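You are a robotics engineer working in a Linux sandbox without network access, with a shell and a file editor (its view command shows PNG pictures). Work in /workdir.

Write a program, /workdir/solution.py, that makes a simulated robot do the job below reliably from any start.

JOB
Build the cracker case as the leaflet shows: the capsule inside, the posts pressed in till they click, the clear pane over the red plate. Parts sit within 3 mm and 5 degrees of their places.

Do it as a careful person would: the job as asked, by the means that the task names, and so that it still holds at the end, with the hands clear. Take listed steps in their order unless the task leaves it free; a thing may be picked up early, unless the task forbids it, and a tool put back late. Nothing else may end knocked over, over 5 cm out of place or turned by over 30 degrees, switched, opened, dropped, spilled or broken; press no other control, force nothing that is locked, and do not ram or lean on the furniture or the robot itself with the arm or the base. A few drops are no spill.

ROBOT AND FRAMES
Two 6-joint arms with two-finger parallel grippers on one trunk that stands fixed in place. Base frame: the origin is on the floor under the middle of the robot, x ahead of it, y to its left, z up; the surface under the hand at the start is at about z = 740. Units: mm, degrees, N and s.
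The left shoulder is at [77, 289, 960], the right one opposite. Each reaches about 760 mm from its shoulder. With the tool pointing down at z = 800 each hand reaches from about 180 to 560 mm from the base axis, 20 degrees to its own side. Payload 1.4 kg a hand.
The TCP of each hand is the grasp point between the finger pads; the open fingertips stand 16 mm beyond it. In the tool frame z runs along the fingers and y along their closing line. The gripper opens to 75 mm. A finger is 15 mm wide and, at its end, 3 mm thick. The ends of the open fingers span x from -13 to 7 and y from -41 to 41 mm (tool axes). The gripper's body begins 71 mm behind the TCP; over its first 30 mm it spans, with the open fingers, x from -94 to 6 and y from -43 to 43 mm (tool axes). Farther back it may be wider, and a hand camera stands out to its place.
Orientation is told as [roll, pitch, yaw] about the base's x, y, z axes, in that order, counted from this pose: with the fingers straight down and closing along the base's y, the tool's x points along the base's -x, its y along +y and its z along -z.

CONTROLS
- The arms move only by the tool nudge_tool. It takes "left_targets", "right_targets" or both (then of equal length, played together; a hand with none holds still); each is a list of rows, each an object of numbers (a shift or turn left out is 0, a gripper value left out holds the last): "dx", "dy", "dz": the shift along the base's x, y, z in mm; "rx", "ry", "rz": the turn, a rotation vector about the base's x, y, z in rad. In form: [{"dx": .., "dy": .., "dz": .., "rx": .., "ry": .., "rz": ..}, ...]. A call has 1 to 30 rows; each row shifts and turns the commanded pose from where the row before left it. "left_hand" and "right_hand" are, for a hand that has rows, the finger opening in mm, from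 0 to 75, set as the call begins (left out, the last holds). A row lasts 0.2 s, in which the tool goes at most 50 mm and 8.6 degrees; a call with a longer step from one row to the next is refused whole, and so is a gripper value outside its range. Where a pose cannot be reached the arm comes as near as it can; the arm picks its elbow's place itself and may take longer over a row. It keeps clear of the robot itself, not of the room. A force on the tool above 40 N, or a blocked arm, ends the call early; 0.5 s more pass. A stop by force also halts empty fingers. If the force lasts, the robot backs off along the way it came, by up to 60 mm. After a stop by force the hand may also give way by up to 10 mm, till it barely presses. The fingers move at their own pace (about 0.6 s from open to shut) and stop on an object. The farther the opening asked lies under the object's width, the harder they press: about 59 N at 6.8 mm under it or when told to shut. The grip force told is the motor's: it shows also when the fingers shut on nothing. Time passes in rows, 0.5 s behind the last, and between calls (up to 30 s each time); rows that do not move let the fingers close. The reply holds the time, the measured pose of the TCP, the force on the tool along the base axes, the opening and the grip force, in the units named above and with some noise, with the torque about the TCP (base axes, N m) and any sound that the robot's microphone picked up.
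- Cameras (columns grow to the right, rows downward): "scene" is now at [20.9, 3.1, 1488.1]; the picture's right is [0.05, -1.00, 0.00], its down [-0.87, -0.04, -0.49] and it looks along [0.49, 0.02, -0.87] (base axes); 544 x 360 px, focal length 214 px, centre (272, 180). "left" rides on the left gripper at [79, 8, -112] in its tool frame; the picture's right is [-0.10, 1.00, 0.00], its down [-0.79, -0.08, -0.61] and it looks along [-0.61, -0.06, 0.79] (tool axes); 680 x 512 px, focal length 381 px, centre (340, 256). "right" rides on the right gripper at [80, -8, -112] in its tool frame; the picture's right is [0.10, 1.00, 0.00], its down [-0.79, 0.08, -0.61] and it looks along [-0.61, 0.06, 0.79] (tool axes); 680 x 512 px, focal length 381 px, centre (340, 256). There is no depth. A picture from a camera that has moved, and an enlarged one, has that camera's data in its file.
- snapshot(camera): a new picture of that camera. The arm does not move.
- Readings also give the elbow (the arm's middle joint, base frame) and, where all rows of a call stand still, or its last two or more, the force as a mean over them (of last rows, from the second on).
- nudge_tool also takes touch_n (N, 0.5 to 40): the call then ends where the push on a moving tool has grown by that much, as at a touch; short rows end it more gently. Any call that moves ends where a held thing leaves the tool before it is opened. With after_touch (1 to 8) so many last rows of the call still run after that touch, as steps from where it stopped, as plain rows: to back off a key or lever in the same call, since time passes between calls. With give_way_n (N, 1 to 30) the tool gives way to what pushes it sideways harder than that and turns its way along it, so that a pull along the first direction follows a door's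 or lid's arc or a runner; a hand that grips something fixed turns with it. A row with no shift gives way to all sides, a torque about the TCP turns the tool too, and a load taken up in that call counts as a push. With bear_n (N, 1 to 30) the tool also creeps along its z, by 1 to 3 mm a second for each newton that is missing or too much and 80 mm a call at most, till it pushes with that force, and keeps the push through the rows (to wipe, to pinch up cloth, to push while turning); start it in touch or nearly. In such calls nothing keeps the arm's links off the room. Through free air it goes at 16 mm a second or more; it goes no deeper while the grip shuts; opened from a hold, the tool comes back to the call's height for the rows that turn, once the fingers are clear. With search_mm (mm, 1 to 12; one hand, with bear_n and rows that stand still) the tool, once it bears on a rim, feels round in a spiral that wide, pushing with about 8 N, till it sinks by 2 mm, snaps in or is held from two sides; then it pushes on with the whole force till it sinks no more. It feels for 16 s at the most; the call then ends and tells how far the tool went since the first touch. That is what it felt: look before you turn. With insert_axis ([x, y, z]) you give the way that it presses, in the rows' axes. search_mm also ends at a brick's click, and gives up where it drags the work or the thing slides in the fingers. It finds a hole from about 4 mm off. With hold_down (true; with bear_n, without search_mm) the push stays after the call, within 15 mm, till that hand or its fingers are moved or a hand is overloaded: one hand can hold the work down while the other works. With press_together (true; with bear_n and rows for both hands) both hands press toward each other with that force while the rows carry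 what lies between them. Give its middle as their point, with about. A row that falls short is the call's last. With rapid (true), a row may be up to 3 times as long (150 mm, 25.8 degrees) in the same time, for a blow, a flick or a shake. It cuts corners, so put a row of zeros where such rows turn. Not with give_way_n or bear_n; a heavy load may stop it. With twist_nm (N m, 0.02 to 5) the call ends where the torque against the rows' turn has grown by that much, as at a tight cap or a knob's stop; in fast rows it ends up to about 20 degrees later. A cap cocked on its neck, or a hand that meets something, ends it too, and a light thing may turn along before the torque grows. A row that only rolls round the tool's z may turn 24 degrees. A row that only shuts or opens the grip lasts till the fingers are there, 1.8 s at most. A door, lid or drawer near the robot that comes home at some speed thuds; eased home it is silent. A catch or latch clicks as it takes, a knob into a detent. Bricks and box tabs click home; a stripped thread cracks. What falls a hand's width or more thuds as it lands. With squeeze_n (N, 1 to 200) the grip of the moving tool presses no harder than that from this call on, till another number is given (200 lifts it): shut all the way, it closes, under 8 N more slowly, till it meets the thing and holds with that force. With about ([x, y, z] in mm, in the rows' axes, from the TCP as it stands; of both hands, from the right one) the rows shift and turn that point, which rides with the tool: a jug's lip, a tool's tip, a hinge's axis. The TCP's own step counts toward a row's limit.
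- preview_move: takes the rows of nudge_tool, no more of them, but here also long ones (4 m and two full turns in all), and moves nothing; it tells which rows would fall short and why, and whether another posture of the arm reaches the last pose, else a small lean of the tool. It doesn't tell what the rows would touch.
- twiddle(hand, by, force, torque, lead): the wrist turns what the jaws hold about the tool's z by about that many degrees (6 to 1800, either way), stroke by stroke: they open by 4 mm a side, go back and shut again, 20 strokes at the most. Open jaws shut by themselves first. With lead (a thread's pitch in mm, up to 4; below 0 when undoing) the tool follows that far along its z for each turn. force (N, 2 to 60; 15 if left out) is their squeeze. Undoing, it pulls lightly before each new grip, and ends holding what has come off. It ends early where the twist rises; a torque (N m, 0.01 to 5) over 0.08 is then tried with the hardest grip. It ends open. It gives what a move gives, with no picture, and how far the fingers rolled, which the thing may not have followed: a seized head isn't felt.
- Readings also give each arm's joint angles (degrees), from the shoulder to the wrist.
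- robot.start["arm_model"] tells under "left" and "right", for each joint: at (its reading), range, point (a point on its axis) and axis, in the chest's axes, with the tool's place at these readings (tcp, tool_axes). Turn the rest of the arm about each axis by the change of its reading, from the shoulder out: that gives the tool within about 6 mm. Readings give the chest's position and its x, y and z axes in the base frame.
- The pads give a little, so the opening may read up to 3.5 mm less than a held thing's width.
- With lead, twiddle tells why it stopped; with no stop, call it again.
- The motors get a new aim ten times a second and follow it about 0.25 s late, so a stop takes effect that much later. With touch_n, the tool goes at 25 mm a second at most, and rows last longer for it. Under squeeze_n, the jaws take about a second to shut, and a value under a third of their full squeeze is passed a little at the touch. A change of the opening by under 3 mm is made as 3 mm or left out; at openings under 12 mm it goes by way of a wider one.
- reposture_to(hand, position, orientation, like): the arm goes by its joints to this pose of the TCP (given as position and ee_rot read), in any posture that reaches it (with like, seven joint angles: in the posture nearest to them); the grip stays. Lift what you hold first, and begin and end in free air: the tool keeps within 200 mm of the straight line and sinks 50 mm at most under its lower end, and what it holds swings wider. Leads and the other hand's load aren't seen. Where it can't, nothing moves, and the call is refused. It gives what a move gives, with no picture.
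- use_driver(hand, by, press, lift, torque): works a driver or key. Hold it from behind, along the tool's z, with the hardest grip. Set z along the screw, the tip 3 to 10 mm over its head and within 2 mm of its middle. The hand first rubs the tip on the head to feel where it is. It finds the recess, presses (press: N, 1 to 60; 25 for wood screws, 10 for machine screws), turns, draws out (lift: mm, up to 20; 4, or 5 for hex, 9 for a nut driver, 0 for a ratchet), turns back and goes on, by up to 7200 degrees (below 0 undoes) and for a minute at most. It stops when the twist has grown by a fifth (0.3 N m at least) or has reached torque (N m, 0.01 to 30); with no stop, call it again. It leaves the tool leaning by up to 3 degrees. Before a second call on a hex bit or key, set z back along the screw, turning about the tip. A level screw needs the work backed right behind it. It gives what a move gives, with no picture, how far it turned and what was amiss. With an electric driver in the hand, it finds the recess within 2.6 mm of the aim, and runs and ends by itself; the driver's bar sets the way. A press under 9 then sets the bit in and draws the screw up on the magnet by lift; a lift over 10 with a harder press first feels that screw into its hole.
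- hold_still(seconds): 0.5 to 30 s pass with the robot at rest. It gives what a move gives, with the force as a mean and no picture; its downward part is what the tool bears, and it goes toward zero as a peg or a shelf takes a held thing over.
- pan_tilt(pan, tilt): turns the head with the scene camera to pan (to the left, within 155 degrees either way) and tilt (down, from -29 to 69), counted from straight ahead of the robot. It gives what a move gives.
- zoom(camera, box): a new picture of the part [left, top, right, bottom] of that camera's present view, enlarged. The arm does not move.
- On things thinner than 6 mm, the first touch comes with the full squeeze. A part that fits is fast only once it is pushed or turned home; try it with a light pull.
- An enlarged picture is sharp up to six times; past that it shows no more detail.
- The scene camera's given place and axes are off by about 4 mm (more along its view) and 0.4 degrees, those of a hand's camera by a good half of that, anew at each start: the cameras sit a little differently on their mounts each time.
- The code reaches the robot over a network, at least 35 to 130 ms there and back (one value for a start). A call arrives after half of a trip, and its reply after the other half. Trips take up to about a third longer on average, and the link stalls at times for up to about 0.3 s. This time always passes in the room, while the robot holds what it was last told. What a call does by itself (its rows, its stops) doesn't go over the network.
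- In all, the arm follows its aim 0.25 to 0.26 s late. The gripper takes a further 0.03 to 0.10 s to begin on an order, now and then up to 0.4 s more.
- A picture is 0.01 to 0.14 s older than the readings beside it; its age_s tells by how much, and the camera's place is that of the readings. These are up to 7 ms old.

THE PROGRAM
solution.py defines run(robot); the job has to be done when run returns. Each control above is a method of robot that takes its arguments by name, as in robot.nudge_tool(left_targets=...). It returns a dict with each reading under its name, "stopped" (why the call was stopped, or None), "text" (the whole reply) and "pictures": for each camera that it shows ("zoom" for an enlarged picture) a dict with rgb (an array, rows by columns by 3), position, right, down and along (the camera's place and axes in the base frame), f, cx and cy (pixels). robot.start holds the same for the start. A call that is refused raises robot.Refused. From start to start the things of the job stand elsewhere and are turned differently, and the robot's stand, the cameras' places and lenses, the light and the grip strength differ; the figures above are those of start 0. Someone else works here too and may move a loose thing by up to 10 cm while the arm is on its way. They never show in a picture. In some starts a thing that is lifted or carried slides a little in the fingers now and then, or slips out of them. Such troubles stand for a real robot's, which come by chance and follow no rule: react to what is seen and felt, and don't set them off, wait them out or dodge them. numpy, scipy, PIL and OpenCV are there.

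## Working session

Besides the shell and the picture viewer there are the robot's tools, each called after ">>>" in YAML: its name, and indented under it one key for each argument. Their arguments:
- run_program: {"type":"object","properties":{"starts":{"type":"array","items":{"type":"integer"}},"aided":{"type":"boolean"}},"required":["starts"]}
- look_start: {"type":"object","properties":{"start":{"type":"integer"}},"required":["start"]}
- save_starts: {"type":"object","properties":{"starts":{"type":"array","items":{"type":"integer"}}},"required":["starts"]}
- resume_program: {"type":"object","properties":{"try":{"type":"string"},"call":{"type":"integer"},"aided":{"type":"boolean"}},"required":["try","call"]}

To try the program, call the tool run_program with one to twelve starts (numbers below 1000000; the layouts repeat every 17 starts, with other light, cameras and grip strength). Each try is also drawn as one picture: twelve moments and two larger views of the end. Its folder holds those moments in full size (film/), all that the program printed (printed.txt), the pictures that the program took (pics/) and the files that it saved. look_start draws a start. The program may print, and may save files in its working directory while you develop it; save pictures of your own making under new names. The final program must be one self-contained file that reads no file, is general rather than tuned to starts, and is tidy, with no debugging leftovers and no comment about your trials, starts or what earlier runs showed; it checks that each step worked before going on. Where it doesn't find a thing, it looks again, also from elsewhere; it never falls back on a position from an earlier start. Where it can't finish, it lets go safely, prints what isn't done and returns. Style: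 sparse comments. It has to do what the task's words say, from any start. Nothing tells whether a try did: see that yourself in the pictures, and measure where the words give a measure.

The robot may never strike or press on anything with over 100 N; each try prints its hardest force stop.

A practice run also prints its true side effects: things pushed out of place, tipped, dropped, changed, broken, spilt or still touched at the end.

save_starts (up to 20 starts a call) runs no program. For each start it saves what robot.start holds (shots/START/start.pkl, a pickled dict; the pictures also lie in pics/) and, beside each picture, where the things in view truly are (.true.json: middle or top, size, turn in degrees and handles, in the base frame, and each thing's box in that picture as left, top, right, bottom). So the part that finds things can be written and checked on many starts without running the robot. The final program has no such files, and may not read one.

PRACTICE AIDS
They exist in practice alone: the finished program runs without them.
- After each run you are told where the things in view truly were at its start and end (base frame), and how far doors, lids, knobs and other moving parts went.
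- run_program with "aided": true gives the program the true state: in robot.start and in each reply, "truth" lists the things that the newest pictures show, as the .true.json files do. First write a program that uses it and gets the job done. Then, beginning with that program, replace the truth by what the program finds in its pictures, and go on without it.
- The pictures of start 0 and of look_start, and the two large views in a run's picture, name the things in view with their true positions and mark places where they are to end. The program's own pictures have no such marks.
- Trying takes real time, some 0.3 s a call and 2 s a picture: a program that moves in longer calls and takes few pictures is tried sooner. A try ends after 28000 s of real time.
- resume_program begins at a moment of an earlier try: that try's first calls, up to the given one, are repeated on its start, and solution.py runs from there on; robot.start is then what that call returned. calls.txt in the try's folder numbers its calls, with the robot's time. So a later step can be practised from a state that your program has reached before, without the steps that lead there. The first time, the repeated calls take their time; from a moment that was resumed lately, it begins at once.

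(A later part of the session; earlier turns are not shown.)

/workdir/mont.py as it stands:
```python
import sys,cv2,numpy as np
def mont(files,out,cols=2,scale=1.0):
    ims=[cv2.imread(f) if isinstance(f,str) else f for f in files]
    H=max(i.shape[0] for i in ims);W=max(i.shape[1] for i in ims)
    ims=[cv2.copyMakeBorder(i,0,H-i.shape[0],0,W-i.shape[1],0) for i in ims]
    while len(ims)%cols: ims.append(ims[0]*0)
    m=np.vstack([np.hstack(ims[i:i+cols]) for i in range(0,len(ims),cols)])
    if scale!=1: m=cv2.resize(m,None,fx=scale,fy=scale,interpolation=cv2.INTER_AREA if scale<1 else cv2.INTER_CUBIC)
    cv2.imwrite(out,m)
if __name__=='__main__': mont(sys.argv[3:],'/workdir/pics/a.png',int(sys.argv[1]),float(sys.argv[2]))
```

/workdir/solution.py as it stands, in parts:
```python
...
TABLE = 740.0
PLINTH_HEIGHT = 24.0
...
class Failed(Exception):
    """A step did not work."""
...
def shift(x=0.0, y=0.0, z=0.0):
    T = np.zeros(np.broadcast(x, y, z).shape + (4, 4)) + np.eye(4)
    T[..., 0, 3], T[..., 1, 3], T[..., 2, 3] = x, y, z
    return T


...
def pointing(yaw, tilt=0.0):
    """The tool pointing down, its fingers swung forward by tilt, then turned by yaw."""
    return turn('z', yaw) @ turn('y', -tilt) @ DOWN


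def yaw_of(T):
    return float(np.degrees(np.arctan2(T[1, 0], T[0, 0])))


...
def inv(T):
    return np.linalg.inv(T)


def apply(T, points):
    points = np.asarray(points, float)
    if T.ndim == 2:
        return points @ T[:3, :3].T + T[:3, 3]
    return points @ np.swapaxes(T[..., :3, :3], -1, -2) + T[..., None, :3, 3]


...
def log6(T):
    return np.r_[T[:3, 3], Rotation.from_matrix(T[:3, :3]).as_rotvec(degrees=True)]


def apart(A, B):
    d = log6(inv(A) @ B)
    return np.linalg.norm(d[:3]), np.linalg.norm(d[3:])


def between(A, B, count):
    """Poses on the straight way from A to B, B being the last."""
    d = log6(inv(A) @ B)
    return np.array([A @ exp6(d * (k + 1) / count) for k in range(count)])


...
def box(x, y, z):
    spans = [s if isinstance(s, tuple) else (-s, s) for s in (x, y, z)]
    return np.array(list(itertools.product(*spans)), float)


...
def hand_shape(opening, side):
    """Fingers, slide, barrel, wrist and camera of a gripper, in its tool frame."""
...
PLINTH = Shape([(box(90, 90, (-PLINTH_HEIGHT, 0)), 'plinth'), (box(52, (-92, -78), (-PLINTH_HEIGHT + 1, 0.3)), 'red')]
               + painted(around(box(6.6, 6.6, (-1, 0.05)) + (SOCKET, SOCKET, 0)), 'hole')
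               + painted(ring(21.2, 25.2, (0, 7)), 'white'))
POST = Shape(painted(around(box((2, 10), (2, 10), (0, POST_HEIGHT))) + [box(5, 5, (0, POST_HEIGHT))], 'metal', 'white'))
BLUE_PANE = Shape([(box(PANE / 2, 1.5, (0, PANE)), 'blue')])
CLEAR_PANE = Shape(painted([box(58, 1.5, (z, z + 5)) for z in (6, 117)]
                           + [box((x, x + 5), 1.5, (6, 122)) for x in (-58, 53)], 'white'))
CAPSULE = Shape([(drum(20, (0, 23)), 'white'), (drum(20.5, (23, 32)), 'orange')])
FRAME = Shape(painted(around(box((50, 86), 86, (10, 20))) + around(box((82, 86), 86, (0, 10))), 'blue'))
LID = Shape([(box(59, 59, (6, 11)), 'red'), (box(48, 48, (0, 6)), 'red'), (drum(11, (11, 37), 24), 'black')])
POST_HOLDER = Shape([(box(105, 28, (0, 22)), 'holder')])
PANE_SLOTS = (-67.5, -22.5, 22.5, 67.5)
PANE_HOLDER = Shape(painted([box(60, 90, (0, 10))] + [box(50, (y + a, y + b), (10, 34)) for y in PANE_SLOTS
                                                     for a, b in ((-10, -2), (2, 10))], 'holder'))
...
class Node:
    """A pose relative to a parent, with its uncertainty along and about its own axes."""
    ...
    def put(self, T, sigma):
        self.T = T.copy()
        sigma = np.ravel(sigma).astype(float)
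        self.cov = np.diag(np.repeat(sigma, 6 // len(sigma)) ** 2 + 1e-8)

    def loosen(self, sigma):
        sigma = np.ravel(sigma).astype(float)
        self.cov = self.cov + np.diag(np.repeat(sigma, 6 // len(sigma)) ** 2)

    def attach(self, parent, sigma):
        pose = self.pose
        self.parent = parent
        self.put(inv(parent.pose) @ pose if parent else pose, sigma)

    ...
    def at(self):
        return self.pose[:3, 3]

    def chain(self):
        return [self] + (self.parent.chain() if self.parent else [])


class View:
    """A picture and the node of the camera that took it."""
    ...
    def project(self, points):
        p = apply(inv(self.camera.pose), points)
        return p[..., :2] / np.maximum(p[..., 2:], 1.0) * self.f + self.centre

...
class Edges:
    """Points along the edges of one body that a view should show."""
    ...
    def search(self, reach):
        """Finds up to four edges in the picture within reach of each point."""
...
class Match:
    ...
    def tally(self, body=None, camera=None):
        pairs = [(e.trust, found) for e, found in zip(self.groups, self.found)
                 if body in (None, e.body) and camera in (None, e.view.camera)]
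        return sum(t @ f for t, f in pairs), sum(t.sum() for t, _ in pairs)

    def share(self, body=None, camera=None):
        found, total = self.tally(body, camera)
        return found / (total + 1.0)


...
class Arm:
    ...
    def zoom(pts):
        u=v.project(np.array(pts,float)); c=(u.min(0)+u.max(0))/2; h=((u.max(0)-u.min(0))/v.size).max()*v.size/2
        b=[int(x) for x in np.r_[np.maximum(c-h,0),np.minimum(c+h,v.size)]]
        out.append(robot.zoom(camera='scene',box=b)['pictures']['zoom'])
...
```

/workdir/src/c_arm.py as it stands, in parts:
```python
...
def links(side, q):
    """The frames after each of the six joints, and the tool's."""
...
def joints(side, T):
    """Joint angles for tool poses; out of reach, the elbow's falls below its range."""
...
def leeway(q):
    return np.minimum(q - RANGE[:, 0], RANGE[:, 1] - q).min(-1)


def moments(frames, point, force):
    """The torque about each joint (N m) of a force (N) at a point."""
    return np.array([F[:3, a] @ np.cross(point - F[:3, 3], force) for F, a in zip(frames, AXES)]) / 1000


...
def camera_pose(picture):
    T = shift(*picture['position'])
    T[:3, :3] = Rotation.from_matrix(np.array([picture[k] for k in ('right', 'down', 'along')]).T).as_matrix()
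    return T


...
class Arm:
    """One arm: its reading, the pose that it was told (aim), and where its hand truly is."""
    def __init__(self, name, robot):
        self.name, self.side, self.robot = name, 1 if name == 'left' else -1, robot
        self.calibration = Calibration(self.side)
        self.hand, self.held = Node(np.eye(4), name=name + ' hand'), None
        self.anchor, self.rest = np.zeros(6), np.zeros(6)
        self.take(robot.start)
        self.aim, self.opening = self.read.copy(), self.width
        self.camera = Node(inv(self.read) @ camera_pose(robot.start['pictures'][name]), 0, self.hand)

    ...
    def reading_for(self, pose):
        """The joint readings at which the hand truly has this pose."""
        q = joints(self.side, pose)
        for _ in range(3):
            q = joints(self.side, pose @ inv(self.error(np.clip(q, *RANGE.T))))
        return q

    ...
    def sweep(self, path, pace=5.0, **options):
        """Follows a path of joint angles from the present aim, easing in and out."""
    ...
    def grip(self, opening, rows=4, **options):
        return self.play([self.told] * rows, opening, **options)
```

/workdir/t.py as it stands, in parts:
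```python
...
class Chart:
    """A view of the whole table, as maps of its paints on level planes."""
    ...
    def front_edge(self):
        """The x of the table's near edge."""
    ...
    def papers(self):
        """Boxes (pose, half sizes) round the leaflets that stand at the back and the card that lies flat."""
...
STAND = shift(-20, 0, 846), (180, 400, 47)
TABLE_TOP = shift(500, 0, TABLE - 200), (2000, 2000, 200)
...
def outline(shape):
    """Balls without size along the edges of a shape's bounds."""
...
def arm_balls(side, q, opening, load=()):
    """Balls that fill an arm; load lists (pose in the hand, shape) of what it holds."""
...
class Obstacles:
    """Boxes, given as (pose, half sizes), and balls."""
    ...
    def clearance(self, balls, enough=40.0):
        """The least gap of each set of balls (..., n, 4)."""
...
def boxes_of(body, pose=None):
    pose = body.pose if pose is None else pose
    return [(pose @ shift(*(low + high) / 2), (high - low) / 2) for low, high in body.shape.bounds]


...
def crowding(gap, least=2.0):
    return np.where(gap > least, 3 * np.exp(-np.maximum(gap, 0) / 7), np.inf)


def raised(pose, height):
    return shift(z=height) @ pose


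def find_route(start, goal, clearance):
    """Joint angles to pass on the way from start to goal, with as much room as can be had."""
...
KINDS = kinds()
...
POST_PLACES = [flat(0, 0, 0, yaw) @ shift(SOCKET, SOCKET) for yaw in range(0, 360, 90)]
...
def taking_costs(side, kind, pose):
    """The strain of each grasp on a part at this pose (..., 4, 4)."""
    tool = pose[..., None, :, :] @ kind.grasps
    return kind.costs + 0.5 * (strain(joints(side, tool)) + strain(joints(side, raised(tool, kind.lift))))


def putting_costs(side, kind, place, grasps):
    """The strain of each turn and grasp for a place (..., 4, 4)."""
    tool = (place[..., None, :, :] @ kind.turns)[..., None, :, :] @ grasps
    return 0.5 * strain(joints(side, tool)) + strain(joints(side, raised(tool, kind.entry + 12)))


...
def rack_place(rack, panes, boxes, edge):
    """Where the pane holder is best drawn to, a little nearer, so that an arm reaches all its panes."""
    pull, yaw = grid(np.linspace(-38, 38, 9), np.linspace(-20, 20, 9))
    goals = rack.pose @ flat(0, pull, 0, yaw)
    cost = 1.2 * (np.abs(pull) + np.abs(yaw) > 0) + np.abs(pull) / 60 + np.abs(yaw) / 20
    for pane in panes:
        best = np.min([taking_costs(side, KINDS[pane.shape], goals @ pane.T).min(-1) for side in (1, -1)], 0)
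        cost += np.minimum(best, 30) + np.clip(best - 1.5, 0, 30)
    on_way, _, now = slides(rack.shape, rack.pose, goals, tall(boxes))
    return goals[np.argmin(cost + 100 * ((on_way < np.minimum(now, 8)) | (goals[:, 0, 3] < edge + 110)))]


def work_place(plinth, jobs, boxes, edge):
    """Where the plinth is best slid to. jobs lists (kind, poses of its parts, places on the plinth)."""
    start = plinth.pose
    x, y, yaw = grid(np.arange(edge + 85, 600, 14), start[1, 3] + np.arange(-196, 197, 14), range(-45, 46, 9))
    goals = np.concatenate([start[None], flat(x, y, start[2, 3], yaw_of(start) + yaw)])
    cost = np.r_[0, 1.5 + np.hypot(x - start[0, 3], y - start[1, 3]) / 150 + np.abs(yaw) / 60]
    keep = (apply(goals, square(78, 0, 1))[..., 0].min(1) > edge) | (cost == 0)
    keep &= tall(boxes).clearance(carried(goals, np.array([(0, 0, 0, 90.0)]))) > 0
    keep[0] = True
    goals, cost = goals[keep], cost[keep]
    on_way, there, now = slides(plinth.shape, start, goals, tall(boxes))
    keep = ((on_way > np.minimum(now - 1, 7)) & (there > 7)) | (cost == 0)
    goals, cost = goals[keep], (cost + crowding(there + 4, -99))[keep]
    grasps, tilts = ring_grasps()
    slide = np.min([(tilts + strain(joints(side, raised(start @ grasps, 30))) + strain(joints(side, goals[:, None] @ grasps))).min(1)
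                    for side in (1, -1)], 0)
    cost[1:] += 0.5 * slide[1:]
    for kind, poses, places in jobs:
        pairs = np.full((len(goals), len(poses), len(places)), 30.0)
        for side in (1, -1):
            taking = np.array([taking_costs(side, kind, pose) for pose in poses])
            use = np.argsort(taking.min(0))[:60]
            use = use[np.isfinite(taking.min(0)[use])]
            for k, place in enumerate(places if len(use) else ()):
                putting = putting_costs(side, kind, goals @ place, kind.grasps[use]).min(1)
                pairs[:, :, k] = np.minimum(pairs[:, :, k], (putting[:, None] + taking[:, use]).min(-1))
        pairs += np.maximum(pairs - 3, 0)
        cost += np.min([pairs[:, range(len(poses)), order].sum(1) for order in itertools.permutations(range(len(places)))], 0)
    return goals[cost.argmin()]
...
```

```bash
cd /workdir && cat > src/f_bench.py <<'E'


# ---------------------------------------------------------------- looking and moving

STANDING = (0.4, 0.4, 0.1, 0.03, 0.03, 0.15)
PUSHED = (2.5, 2.5, 0.1, 0.05, 0.05, 1.2)
FOUND = (6, 6, 0.3, 0.05, 0.05, 3.5)


class Moved(Failed):
    """Something isn't where it was."""


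class Bench:
    """The table, the things on it, and the ways to look at them and move about them."""

    def __init__(self, robot):
        self.robot = robot
        self.arms = Arm('left', robot), Arm('right', robot)
        self.lenses = {name: dict(picture) for name, picture in robot.start['pictures'].items()}
        self.head, self.edge = Node(np.eye(4)), 0.0
        self.fixtures = [STAND, (shift(500, 0, TABLE), (300, 600, 160))]
        self.plinth = Node(shift(z=TABLE + PLINTH_HEIGHT), shape=PLINTH, name='the plinth')
        self.capsule, self.frame, self.lid, self.holder, self.rack = (
            Node(shift(z=TABLE), shape=shape, name=name) for shape, name in
            ((CAPSULE, 'the capsule'), (FRAME, 'the top frame'), (LID, 'the lid'), (POST_HOLDER, 'the post holder'),
             (PANE_HOLDER, 'the pane holder')))
        self.posts = [Node(shift(x, 0, 22), (0.3, 0.3, 0.3, 0.5, 0.5, 1.5), self.holder, POST, 'a post') for x in (-78, -26, 26, 78)]
        self.panes = [Node(shift(0, y, 10), (1.5, 0.4, 0.2, 1, 0.05, 0.4), self.rack, shape, name) for y, (shape, name) in
                      zip(PANE_SLOTS, [(BLUE_PANE, 'a blue pane'), (CLEAR_PANE, 'the clear pane')] + [(BLUE_PANE, 'a blue pane')] * 2)]
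        self.things = []

    def other(self, arm):
        return self.arms[arm is self.arms[0]]

    def group(self, base):
        return [thing for thing in self.things if base in thing.chain()]

    @property
    def bases(self):
        return [thing for thing in self.things if thing.parent is None]

    @property
    def standing(self):
        return [thing for thing in self.things if thing.chain()[-1] in self.bases]

    # -- looking

    def picture(self, arm=None, points=None, margin=12):
        """A picture from a hand's camera or the head's, enlarged on the points."""
        name, camera = (arm.name, arm.camera) if arm else ('scene', self.head)
        lens, picture = View(self.lenses[name], camera), None
        if points is not None:
            pixels = np.clip(lens.project(points), 0, lens.size)
            half = lens.size / 2 * max(((np.ptp(pixels, axis=0) + 2 * margin) / lens.size).max(), 1 / 6)
            if half[0] < 0.42 * lens.size[0]:
                middle = np.clip((pixels.min(0) + pixels.max(0)) / 2, half, lens.size - half)
                window = [int(v) for v in np.r_[middle - half, middle + half]]
                picture = self.robot.zoom(camera=name, box=window)['pictures']['zoom']
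        if picture is None:
            picture = self.robot.snapshot(camera=name)['pictures'][name]
        if arm:
            arm.place(camera_pose(picture) @ inv(arm.camera.T))
        return View(picture, camera)

    def match(self, views, search=(), reach=7):
        """Fits the hands that took the views, and all things, to them. search lists the things that may be far off."""
        arms = [arm for arm in self.arms if arm.held or any(view.camera is arm.camera for view in views)]
        scene = self.things + [arm.hand for arm in self.arms]
        for base in self.bases:
            base.loosen(STANDING)
        for thing in self.things:
            if thing.parent:
                thing.loosen((0.08, 0.05))
        self.head.loosen((0.1, 0.01))
        rough = [(view, self.standing, view.camera.parent) for view in views if view.camera.parent]
        rough += [(max(views, key=lambda v: len(Edges(v, thing, scene))), self.group(thing), thing) for thing in search]
        nodes = self.things + [arm.hand for arm in arms] + [self.head] * any(view.camera is self.head for view in views)
        match = fit(views, self.things, scene, nodes, rough, reach)
        return match, [arm for arm in arms if any(view.camera is arm.camera for view in views)]

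    def look(self, subjects, cameras, points=None, search=(), least=0.4):
        """Measures the subjects with these cameras (arms, or None for the head's); keeps nothing if they don't match."""
        views = [self.picture(arm, points) for arm in cameras]
        nodes = self.things + [arm.hand for arm in self.arms] + [self.head]
        before = [(node.T, node.cov) for node in nodes]
        match, arms = self.match(views, search)
        missing = [thing for thing in subjects if match.share(thing) < least]
        if missing:
            for node, (T, cov) in zip(nodes, before):
                node.T, node.cov = T, cov
            raise Moved(missing[0].name + ' is not seen where it was')
        for arm in arms:
            if match.share(camera=arm.camera) > 0.4:
                arm.learn()
        return match

    def corners(self, things):
        return np.vstack([apply(thing.pose, outline(thing.shape)[:, :3]) for thing in things])

    def survey(self):
        """Finds all that stands on the table with the head's camera, from another angle if need be."""
        for arm in self.arms:
            self.park(arm)
        first = not self.things
        things = self.things or [self.plinth, self.capsule, self.frame, self.lid, self.holder, self.rack] + self.posts + self.panes
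        for pan, tilt in ((0, 56), (12, 50), (-12, 62)):
            if first or pan:
                self.robot.pan_tilt(pan=pan, tilt=tilt)
                self.lenses['scene'] = self.robot.snapshot(camera='scene')['pictures']['scene']
                self.head.put(camera_pose(self.lenses['scene']), (4, 0.4))
            chart = Chart(self.picture(None, box((170, 900), (-470, 470), (TABLE, TABLE + 20))))
            found = {}
            for base in things:
                marked = [thing for thing in things if base in thing.chain() and thing.shape.marks]
                if base.parent is None and marked:
                    found[base] = chart.search(base, marked, None if first else base.at, 160)
            missing = [base for base, (score, _) in found.items() if score < 0.35]
            if not missing:
                break
        else:
            raise Failed(missing[0].name + ' is not found')
        for base, (_, pose) in found.items():
            base.put(pose, FOUND)
        if first:
            self.things, self.edge = things, chart.front_edge()
            self.fixtures = [STAND, TABLE_TOP] + chart.papers()
        order = sorted(found, key=lambda base: base.at[1])
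        batches = [order[k:k + 2] for k in range(0, len(order), 2)]
        views = [self.picture(None, self.corners([t for base in batch for t in self.group(base)]), 5) for batch in batches]
        rough = [(view, self.group(base), base) for view, batch in zip(views, batches) for base in batch]
        fit(views, self.things, self.things + [arm.hand for arm in self.arms], self.things + [self.head], rough)
        for base in found:
            base.loosen((0.7, 0.7, 0.2, 0.05, 0.05, 0.3))

    # -- moving

    def boxes(self, *but):
        return [b for thing in self.standing if thing not in but for b in boxes_of(thing)]

    def balls(self, arm, q, opening=None):
        load = [(thing.T, thing.shape) for thing in self.things if thing.parent is arm.hand]
        return arm_balls(arm.side, q, round(arm.width if opening is None else opening), load)

    def obstacles(self, arm, *but):
        other = self.other(arm)
        return Obstacles(self.fixtures + self.boxes(*but), self.balls(other, joints(other.side, other.hand.pose)))

    def travel(self, arm, pose, opening=None):
        """Takes the hand round all obstacles to a pose."""
        obstacles = self.obstacles(arm)
        start, goal = joints(arm.side, arm.hand.pose), joints(arm.side, pose)
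        if leeway(goal) < -3:
            raise Failed('a place is out of reach')
        wide = max(arm.width, opening or 0)
        route = find_route(start, goal, lambda q: obstacles.clearance(self.balls(arm, q, wide)))
        if not arm.sweep([arm.reading_for(T) for T in links(arm.side, route)[6]], 3.5 if arm.held else 5.5, opening=opening):
            raise Moved('the arm was stopped on its way')

    def park(self, arm):
        q = np.array([50 * arm.side, -8, 100, 80, 0, 0.0])
        if np.abs(arm.q - q).max() > 10:
            self.travel(arm, links(arm.side, q)[6])

    def choose(self, part, places, arms=None, quiet=()):
        """The arm, grasp and place (with its turn) that move a part with the least strain and the most room."""
        kind, options = KINDS[part.shape], []
        around_part = Obstacles(self.fixtures + self.boxes(part))
        for arm in arms or self.arms:
            def room(tool, opening):
                return crowding(around_part.clearance(arm_balls(arm.side, joints(arm.side, tool), opening)))
            taking = taking_costs(arm.side, kind, part.pose)
            use = np.flatnonzero(np.isfinite(taking))
            taking = taking[use] + room(part.pose @ kind.grasps[use], kind.opening)
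            for place in places if len(use) else ():
                cost = taking + putting_costs(arm.side, kind, self.plinth.pose @ place, kind.grasps[use])
                turns, grasps = np.unravel_index(np.argsort(cost, axis=None)[:60], cost.shape)
                turned, grasps, cost = place @ kind.turns[turns], kind.grasps[use][grasps], cost[turns, grasps]
                cost = cost + room(self.plinth.pose @ turned @ grasps, kind.width + 12)
                k = cost.argmin()
                options.append((cost[k], arm, grasps[k], turned[k]))
        return min(options, key=lambda option: option[0], default=(np.inf, None, None, None))
E
python3 - <<'E'
s=open('/workdir/src/c_arm.py').read()
s+='''
    def line(self, pose, step=5.0, **options):
        """Moves the hand straight to a pose, in rows of that many mm."""
        start, goal = self.read, links(self.side, self.reading_for(pose))[6]
        distance, angle = apart(start, goal)
        count = int(max(distance, angle * 4) / step) + 2
        path = joints(self.side, between(start, goal, count))
        lead = self.told - self.q
        return self.play(path + lead * np.linspace(1, 0, count + 1)[1:, None], **options)

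    def settle(self, pose, near=1.5, tries=4):
        """Corrects the aim till the hand is that near a pose."""
        goal = self.reading_for(pose)
        for _ in range(tries):
            distance, angle = apart(self.hand.pose, pose)
            if distance < near and angle < near * 0.6:
                break
            self.play([self.told + 0.8 * (goal - self.q)] * 2)
'''
open('/workdir/src/c_arm.py','w').write(s)
E
cat > src/z_dev.py <<'E'


# ================================================================ DEV ONLY
import pickle, time, os
np.set_printoptions(precision=1, suppress=True, linewidth=220)
LOG = []
COUNT = dict(calls=0, fits=0)
def dev_overlay(match, view):
    im = np.clip(view.rgb[:, :, ::-1] * 1.2, 0, 255).astype(np.uint8)
    for e, f in zip(match.groups, match.found):
        if e.view is view:
            for u, ok, kn in zip(view.project(apply(e.body.pose, e.points)), f, e.known):
                c = ((0, 255, 0) if kn else (255, 255, 0)) if ok > .5 else ((0, 0, 255) if kn else (255, 0, 255))
                cv2.circle(im, tuple(np.round(u * 16).astype(int).tolist()), 16, c, -1, cv2.LINE_AA, 4)
    return im
def say(*a):
    with open('log.txt', 'a') as f:
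        print('[%d]' % COUNT['calls'], *a, file=f)
_fit = fit
def fit(views, bodies, scene, nodes, rough=(), reach=7):
    before = [n.T.copy() for n in nodes]; t = time.time()
    m = _fit(views, bodies, scene, nodes, rough, reach)
    k = COUNT['fits'] = COUNT['fits'] + 1
    os.makedirs('fits', exist_ok=True)
    for i, v in enumerate(views):
        cv2.imwrite('fits/%03d_%d.jpg' % (k, i), dev_overlay(m, v), [1, 88])
    s = ''
    for n, T in zip(nodes, before):
        d, a = apart(T, n.T)
        if n.shape is not None and 'hand' not in n.name and m.tally(n)[1] > 8: s += ' %s:%.2f' % (n.name.split()[-1][:4], m.share(n))
        if d > 1 or a > .7: s += ' <%s %.1fmm %.1fd>' % (n.name[-9:], d, a)
    say('fit', k, '%.1fs' % (time.time() - t), s)
    return m
_learn = Arm.learn
def learn(self):
    LOG.append(('learn', self.name, self.q, log6(inv(self.read) @ self.hand.T), self.hand.cov, self.held and self.held.name)); _learn(self)
Arm.learn = learn
class Spy:
    def __init__(s, robot): s.__dict__['r'] = robot
    def __getattr__(s, k):
        f = getattr(s.r, k)
        if k in ('start', 'Refused'): return f
        def call(**kw):
            COUNT['calls'] += 1
            r = f(**kw)
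            extra = [l for l in r['text'].split('\n') if l and not l.startswith(('left', 'right', 'time', 'chest', 'head'))] if k not in ('zoom', 'snapshot') else []
            if r.get('stopped') or extra: say('  *', k, r.get('stopped'), extra)
            return r
        return call
_play = Arm.play
def play(self, qs, opening=None, **o):
    q0, t0 = self.q, self.told
    ok = _play(self, qs, opening, **o)
    LOG.append(('play', self.name, q0, t0, self.told, self.q, np.r_[self.force, self.reply[self.name + '_ft_torque']], self.held and self.held.name, o, ok, COUNT['calls']))
    return ok
Arm.play = play
SHAPES = dict(PLINTH=PLINTH, POST=POST, BLUE_PANE=BLUE_PANE, CLEAR_PANE=CLEAR_PANE, CAPSULE=CAPSULE, FRAME=FRAME, LID=LID, POST_HOLDER=POST_HOLDER, PANE_HOLDER=PANE_HOLDER)
def checkpoint(job, name):
    class P(pickle.Pickler):
        def persistent_id(s, o):
            if isinstance(o, Spy): return 'robot'
            if isinstance(o, type) and o.__name__ in ('Job', 'Bench', 'Arm', 'Node', 'Calibration', 'Lag'): return 'class:' + o.__name__
            if isinstance(o, Shape): return next((k for k, v in SHAPES.items() if v is o), 'none')
    with open('ck_%d_%s.pkl' % (COUNT['calls'], name), 'wb') as f: P(f, 2).dump((job, COUNT))
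    pickle.dump(LOG, open('log.pkl', 'wb'))
    say('== checkpoint', name)
def restore(robot, path):
    class U(pickle.Unpickler):
        def persistent_load(s, k):
            return robot if k == 'robot' else globals()[k[6:]] if k.startswith('class:') else SHAPES.get(k)
    job, c = U(open(path, 'rb')).load(); COUNT.update(c)
    for a in job.arms: a.hand.shape = hand_shape(round(a.width / 2) * 2, a.side)
    return job
E
cat > ex.py <<'E'

def run(robot):
    robot=Spy(robot)
    b=Bench(robot); L,R=b.arms
    b.survey()
    say([(t.name,t.at,round(yaw_of(t.pose))) for t in b.bases],b.edge)
    checkpoint(b,'survey')
    # stiffness: press on the plinth beside the ring
    top=b.plinth.pose@shift(0,0,0)
    P=shift(*(b.plinth.at+(-10,-50,16)))@pointing(40,12)
    b.travel(R,raised(P,60),opening=0); b.look([b.plinth],[R])
    R.line(raised(P,2)); q0=R.told
    for d in [(0,0,-5),(0,0,-10),(0,0,-15),(0,0,-20),(0,0,-25),(5,0,-22),(10,0,-22),(-5,0,-22),(-10,0,-22),(0,5,-22),(0,10,-22),(0,-5,-22),(0,-10,-22),(0,0,-15),(0,0,-5),(0,0,5)]:
        T=shift(*d)@links(-1,q0)[6]
        R.play([joints(-1,T)]*4); say(d,'lead',R.told-R.q,'F',R.force,R.reply['right_ft_torque'],'tau',moments(links(-1,R.q),R.read[:3,3],R.force),R.read[:3,3])
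        if d==(0,0,-25): b.look([b.plinth],[R])
    R.line(raised(P,50))
    post=b.posts[0]
    c,arm,g,place=b.choose(post,POST_PLACES,[R]); say(c,log6(g),log6(place))
    b.travel(R,raised(post.pose@g,44),opening=44); b.look([post],[R])
    R.line(post.pose@g); say('miss',log6(inv(post.pose@g)@R.hand.pose)); R.settle(post.pose@g); say('miss',log6(inv(post.pose@g)@R.hand.pose))
    R.grip(0); say('width',R.width,R.force)
    post.loosen((1,1,0.1,1,1,2)); b.look([post],[R])
    post.attach(R.hand,(1,1)); R.held=post; say('inhand',log6(g@post.T))
    R.line(raised(R.hand.pose,44)); say(R.force)
    b.look([post],[R],search=[post]); say('inhand',log6(g@post.T))
    b.travel(R,raised(b.plinth.pose@place,30)@inv(post.T))
    tip=apply(b.plinth.pose@place,box(25,25,(0,40)))
    b.travel(L,shift(*(b.plinth.pose@place)[:3,3]+(-20,130,45))@pointing(-82,20))
    b.look([post,b.plinth],[R,L]); say('inhand',log6(g@post.T))
    b.look([post,b.plinth],[R,L,None],tip); say('inhand',log6(g@post.T))
    b.place,b.g=place,g
    checkpoint(b,'hover')
E
cat src/[a-f]_*.py src/z_dev.py ex.py > solution.py
```

```text
(no output)
```

>>> run_program:
  starts: [11]

```text
start 11: the program ran to its end; ended at 73 s after 47 calls; force stops 0; side effects: cc post0 is still touched; picture: runs/011_start11/film.png
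truly, at the start (base frame, mm): case plinth middle [351.0, 48.0, 755.0], turned -166.0 degrees; blue pane middle [543.0, -225.0, 814.0], turned -104.0 degrees; blue pane middle [411.0, -193.0, 814.0], turned -104.0 degrees; blue pane middle [499.0, -214.0, 814.0], turned -104.0 degrees; clear pane middle [455.0, -204.0, 814.0], turned -104.0 degrees; drying capsule middle [550.0, -36.0, 756.0], turned -137.0 degrees; top frame middle [388.0, 282.0, 750.0], turned -93.0 degrees; case lid middle [581.0, 298.0, 758.0], turned -74.0 degrees; slotted post middle [299.0, -116.0, 820.0], turned -89.0 degrees; slotted post middle [300.0, -168.0, 820.0], turned -89.0 degrees; slotted post middle [301.0, -220.0, 820.0], turned -89.0 degrees; slotted post middle [302.0, -272.0, 820.0], turned -89.0 degrees; white cracker box left lid wing middle [285.0, -517.0, 741.0], turned to 0.0 degrees (shut 90.0, open 0.0); white cracker box lid flap middle [395.0, -424.0, 741.0], turned to 0.0 degrees (shut 90.0, open 0.0); white cracker box lid middle [395.0, -520.0, 741.0], turned to 0.0 degrees (shut 90.0, open 0.0); white cracker box left back ear middle [275.0, -621.0, 741.0], turned to 0.0 degrees (shut 90.0, open 0.0)
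truly, at the end (base frame, mm): case plinth middle [351.0, 48.0, 755.0], turned -166.0 degrees; blue pane middle [543.0, -225.0, 814.0], turned -104.0 degrees; blue pane middle [411.0, -193.0, 814.0], turned -104.0 degrees; blue pane middle [499.0, -214.0, 814.0], turned -104.0 degrees; clear pane middle [455.0, -204.0, 814.0], turned -104.0 degrees; drying capsule middle [550.0, -36.0, 756.0], turned -137.0 degrees; top frame middle [388.0, 282.0, 750.0], turned -93.0 degrees; case lid middle [581.0, 298.0, 758.0], turned -74.0 degrees; slotted post middle [297.0, -40.0, 853.0], turned -166.0 degrees; slotted post middle [300.0, -168.0, 820.0], turned -89.0 degrees; slotted post middle [301.0, -220.0, 820.0], turned -89.0 degrees; slotted post middle [302.0, -272.0, 820.0], turned -89.0 degrees; post holder middle [300.0, -194.0, 751.0], turned -89.0 degrees; pane holder middle [477.0, -209.0, 757.0], turned -104.0 degrees; white cracker box lid flap middle [395.0, -424.0, 741.0], turned to 0.0 degrees (shut 90.0, open 0.0)
truly, parts that move: white cracker box left lid wing turns from 90 (shut) to 0 (open) degrees: 0 at the start, 0 to 0 on the way, 0 at the end; white cracker box lid flap turns from 90 (shut) to 0 (open) degrees: 0 at the start, 0 to 0 on the way, 0 at the end; white cracker box lid turns from 90 (shut) to 0 (open) degrees: 0 at the start, 0 to 0 on the way, 0 at the end; white cracker box left back ear turns from 90 (shut) to 0 (open) degrees: 0 at the start, 0 to 0 on the way, 0 at the end
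```

```bash
cd /workdir; cat runs/011_start11/log.txt | cut -c1-260
```

```text
[8] fit 1 0.5s  plin:0.89 <he plinth 2.7mm 0.9d> caps:0.90 <e capsule 1.1mm 1.4d> fram:0.86 <top frame 1.7mm 2.0d> lid:0.62 <the lid 1.3mm 1.7d> hold:0.84 <st holder 1.0mm 1.2d> hold:0.56 <ne holder 1.1mm 1.5d> post:0.90 post:0.89 post:0.91 post:0.91 pane:0.86
[8] [('the plinth', array([341.6,  49.6, 764.4]), -166), ('the capsule', array([542.5, -32.3, 739.6]), 54), ('the top frame', array([378.2, 285.5, 740.2]), 87), ('the lid', array([572.5, 302.8, 739.7]), 17), ('the post holder', array([ 291.5, -191.6,  740.1]),
[8] == checkpoint survey
[10] fit 2 0.3s  plin:0.78 <he plinth 1.6mm 0.1d> caps:0.90 <e capsule 3.1mm 1.9d> fram:0.75 <top frame 1.2mm 0.1d> hold:0.65 pane:0.93 <ight hand 9.0mm 2.8d>
[12] (0, 0, -5) lead [-0.3  0.6  0.7 -1.   0.5  0.4] F [0.1 0.6 3.6] [-0.05, 0.02, -0.02] tau [ 0.1 -1.5 -1.  -0.2  0.1 -0. ] [340.9   6.1 783.8]
[13] (0, 0, -10) lead [-0.3  1.1  1.  -1.8  0.5  0.5] F [-0.1 -1.1  4.7] [-0.07, -0.01, -0.06] tau [-0.3 -1.7 -0.7  0.1 -0.1  0. ] [340.8   6.3 783.6]
[14] (0, 0, -15) lead [-0.3  1.7  1.2 -2.6  0.5  0.5] F [-0.9  0.1  7.6] [-0.04, 0.02, -0.08] tau [ 0.3 -2.9 -1.5  0.   0.1 -0. ] [340.9   6.3 783.3]
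[15] (0, 0, -20) lead [-0.3  2.3  1.5 -3.4  0.5  0.5] F [-1.4 -0.9 10. ] [-0.13, 0.05, -0.01] tau [ 0.2 -3.7 -1.7  0.2  0.1 -0. ] [340.9   6.4 783. ]
[16] (0, 0, -25) lead [-0.3  2.9  1.6 -4.2  0.5  0.5] F [-0.9 -1.4 12.4] [-0.14, 0.06, -0.02] tau [-0.1 -4.6 -2.2  0.2 -0.   0. ] [340.8   6.3 782.5]
[17] fit 3 0.2s  plin:0.74 caps:0.82 fram:0.67 <top frame 1.1mm 0.1d>
[18] (5, 0, -22) lead [-0.5  2.9  0.8 -3.6  0.   0.6] F [-3.5 -4.2 10.2] [-0.07, 0.0, -0.04] tau [-0.1 -3.1 -0.2  1.2 -0.   0. ] [341.4   6.  782.5]
[19] (10, 0, -22) lead [-0.7  3.   0.6 -4.1 -0.4  0.8] F [-3.9 -3.4 10.7] [-0.07, 0.0, -0.03] tau [ 0.2 -3.3 -0.5  1.1  0.1 -0. ] [342.    5.5 782.5]
[20] (-5, 0, -22) lead [ 0.   2.4  1.8 -3.3  0.  -0.1] F [ 0.1  0.1 11.9] [-0.13, 0.12, 0.03] tau [-0.  -4.7 -2.8 -0.2  0.  -0. ] [339.1   7.6 782.8]
[21] (-10, 0, -22) lead [ 0.2  2.4  1.8 -2.6  0.5 -0.4] F [ 0.6 -0.4 10.6] [-0.12, 0.14, 0.03] tau [-0.3 -4.2 -2.5 -0.2 -0.1  0. ] [338.5   8.1 783. ]
[22] (0, 5, -22) lead [-0.1  3.1  0.5 -3.3  0.6  0.1] F [-3.  -1.8 11.3] [-0.06, -0.01, -0.02] tau [ 0.4 -3.9 -1.3  0.7  0.2 -0. ] [340.    7.2 782.7]
[23] (0, 10, -22) lead [ 0.2  3.1  0.4 -4.   0.5 -0.4] F [-3.8 -3.  11.4] [-0.02, 0.07, 0.03] tau [ 0.3 -3.7 -0.8  1.   0.1 -0. ] [339.3   8.6 782.6]
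[24] (0, -5, -22) lead [-0.5  2.4  1.7 -3.1 -0.1  0.4] F [-1.4  0.  12.8] [-0.13, 0.1, -0.01] tau [ 0.4 -4.9 -2.6  0.   0.2 -0.1] [341.2   5.8 782.7]
[25] (0, -10, -22) lead [-0.6  2.5  1.5 -2.2 -0.7  0.7] F [-1.3  1.   9.4] [-0.08, 0.07, -0.04] tau [ 0.7 -3.7 -2.1 -0.2  0.3 -0.1] [341.2   5.1 782.8]
[26] (0, 0, -15) lead [ 0.   2.3  0.1 -1.2 -0.7  0. ] F [-2.5 -3.2  6.4] [0.02, 0.01, 0.02] tau [-0.1 -1.8  0.1  0.9 -0.   0. ] [340.1   6.9 783.2]
[27] (0, 0, -5) lead [ 0.   1.2 -0.4  0.3 -0.5  0.1] F [-1.6 -2.   2.1] [0.05, 0.04, 0.01] tau [-0.1 -0.4  0.5  0.6 -0.   0. ] [340.4   6.5 784. ]
[28] (0, 0, 5) lead [ 0.  -0.  -0.5  0.1 -0.3 -0.1] F [-0.1 -1.8  0. ] [0.03, 0.01, 0.03] tau [-0.5  0.2  0.5  0.3 -0.2  0.1] [337.1   1.4 785.1]
[29] 0.2105049144169559 [   0.     0.   118.  -179.     0.    18.8] [70. 70.  0.  0.  0.  0.]
[31] fit 4 0.2s  plin:0.85 <he plinth 1.7mm 0.2d> caps:0.84 <e capsule 2.6mm 1.9d> fram:0.96 <top frame 1.2mm 0.1d> lid:0.70 <the lid 5.4mm 0.3d> hold:0.83 <st holder 1.2mm 0.1d> post:0.95 post:0.95 pane:0.94 <ight hand 3.4mm 0.4d>
[32] miss [-1.9 -0.4 -3.1  1.  -0.4  0.2]
[36] miss [-0.6 -0.5  0.3 -0.2  0.1 -0.1]
[37] width 19.4 [-0.2 -0.5 -0.3]
[38] fit 5 0.2s  plin:0.81 lid:0.56 hold:0.72 post:0.96 <a post 1.3mm 1.1d> post:0.94 pane:0.91 <ight hand 1.4mm 0.1d>
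[38] inhand [-0.6  0.9  1.7  0.9  0.9  0.3]
[39] [-0.3 -0.3 -1.4]
[40] fit 6 0.2s  plin:0.76 caps:0.87 fram:0.91 lid:0.70 post:0.95 post:0.97 pane:0.89
[40] inhand [-0.8  0.6  1.9  0.8  1.1  0.2]
[44] fit 7 0.6s  plin:0.70 caps:0.58 <e capsule 1.6mm 0.4d> hold:0.78 hold:0.73 post:0.84 post:0.85 pane:0.85 pane:0.58 pane:0.91 pane:0.75 <left hand 11.9mm 2.2d>
[44] inhand [-0.9  0.6  1.9  0.7  1.1  0.3]
[47] fit 8 0.4s  plin:0.74 hold:0.91 hold:0.53 post:0.76 post:0.79 <ight hand 3.1mm 0.8d> < 1.2mm 0.2d>
[47] inhand [-1.   0.5  2.   0.7  1.2  0. ]
[47] == checkpoint hover
```

```bash
cd /workdir; ls runs/011_start11/pics | grep png | tail -6; cat runs/011_start11/calls.txt | tail -22 | tr '\n' ';'; python3 mont.py 2 1 runs/011_start11/fits/007_0.jpg runs/011_start11/fits/007_1.jpg runs/011_start11/fits/008_0.jpg runs/011_start11/fits/008_1.jpg
```

```text
049_right.png
054_right.png
055_left.png
056_zoom.png
057_zoom.png
058_zoom.png
26 39.4 s nudge_tool;27 40.7 s nudge_tool;28 42.1 s nudge_tool;29 44.9 s nudge_tool;30 48.5 s nudge_tool;31 48.5 s snapshot;32 51.5 s nudge_tool;33 52.4 s nudge_tool;34 53.4 s nudge_tool;35 54.3 s nudge_tool;36 55.3 s nudge_tool;37 57.2 s nudge_tool;38 57.3 s snapshot;39 60.1 s nudge_tool;40 60.1 s snapshot;41 66.4 s nudge_tool;42 72.6 s nudge_tool;43 72.6 s snapshot;44 72.7 s snapshot;45 73.3 s zoom;46 73.4 s zoom;47 73.4 s zoom;
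```

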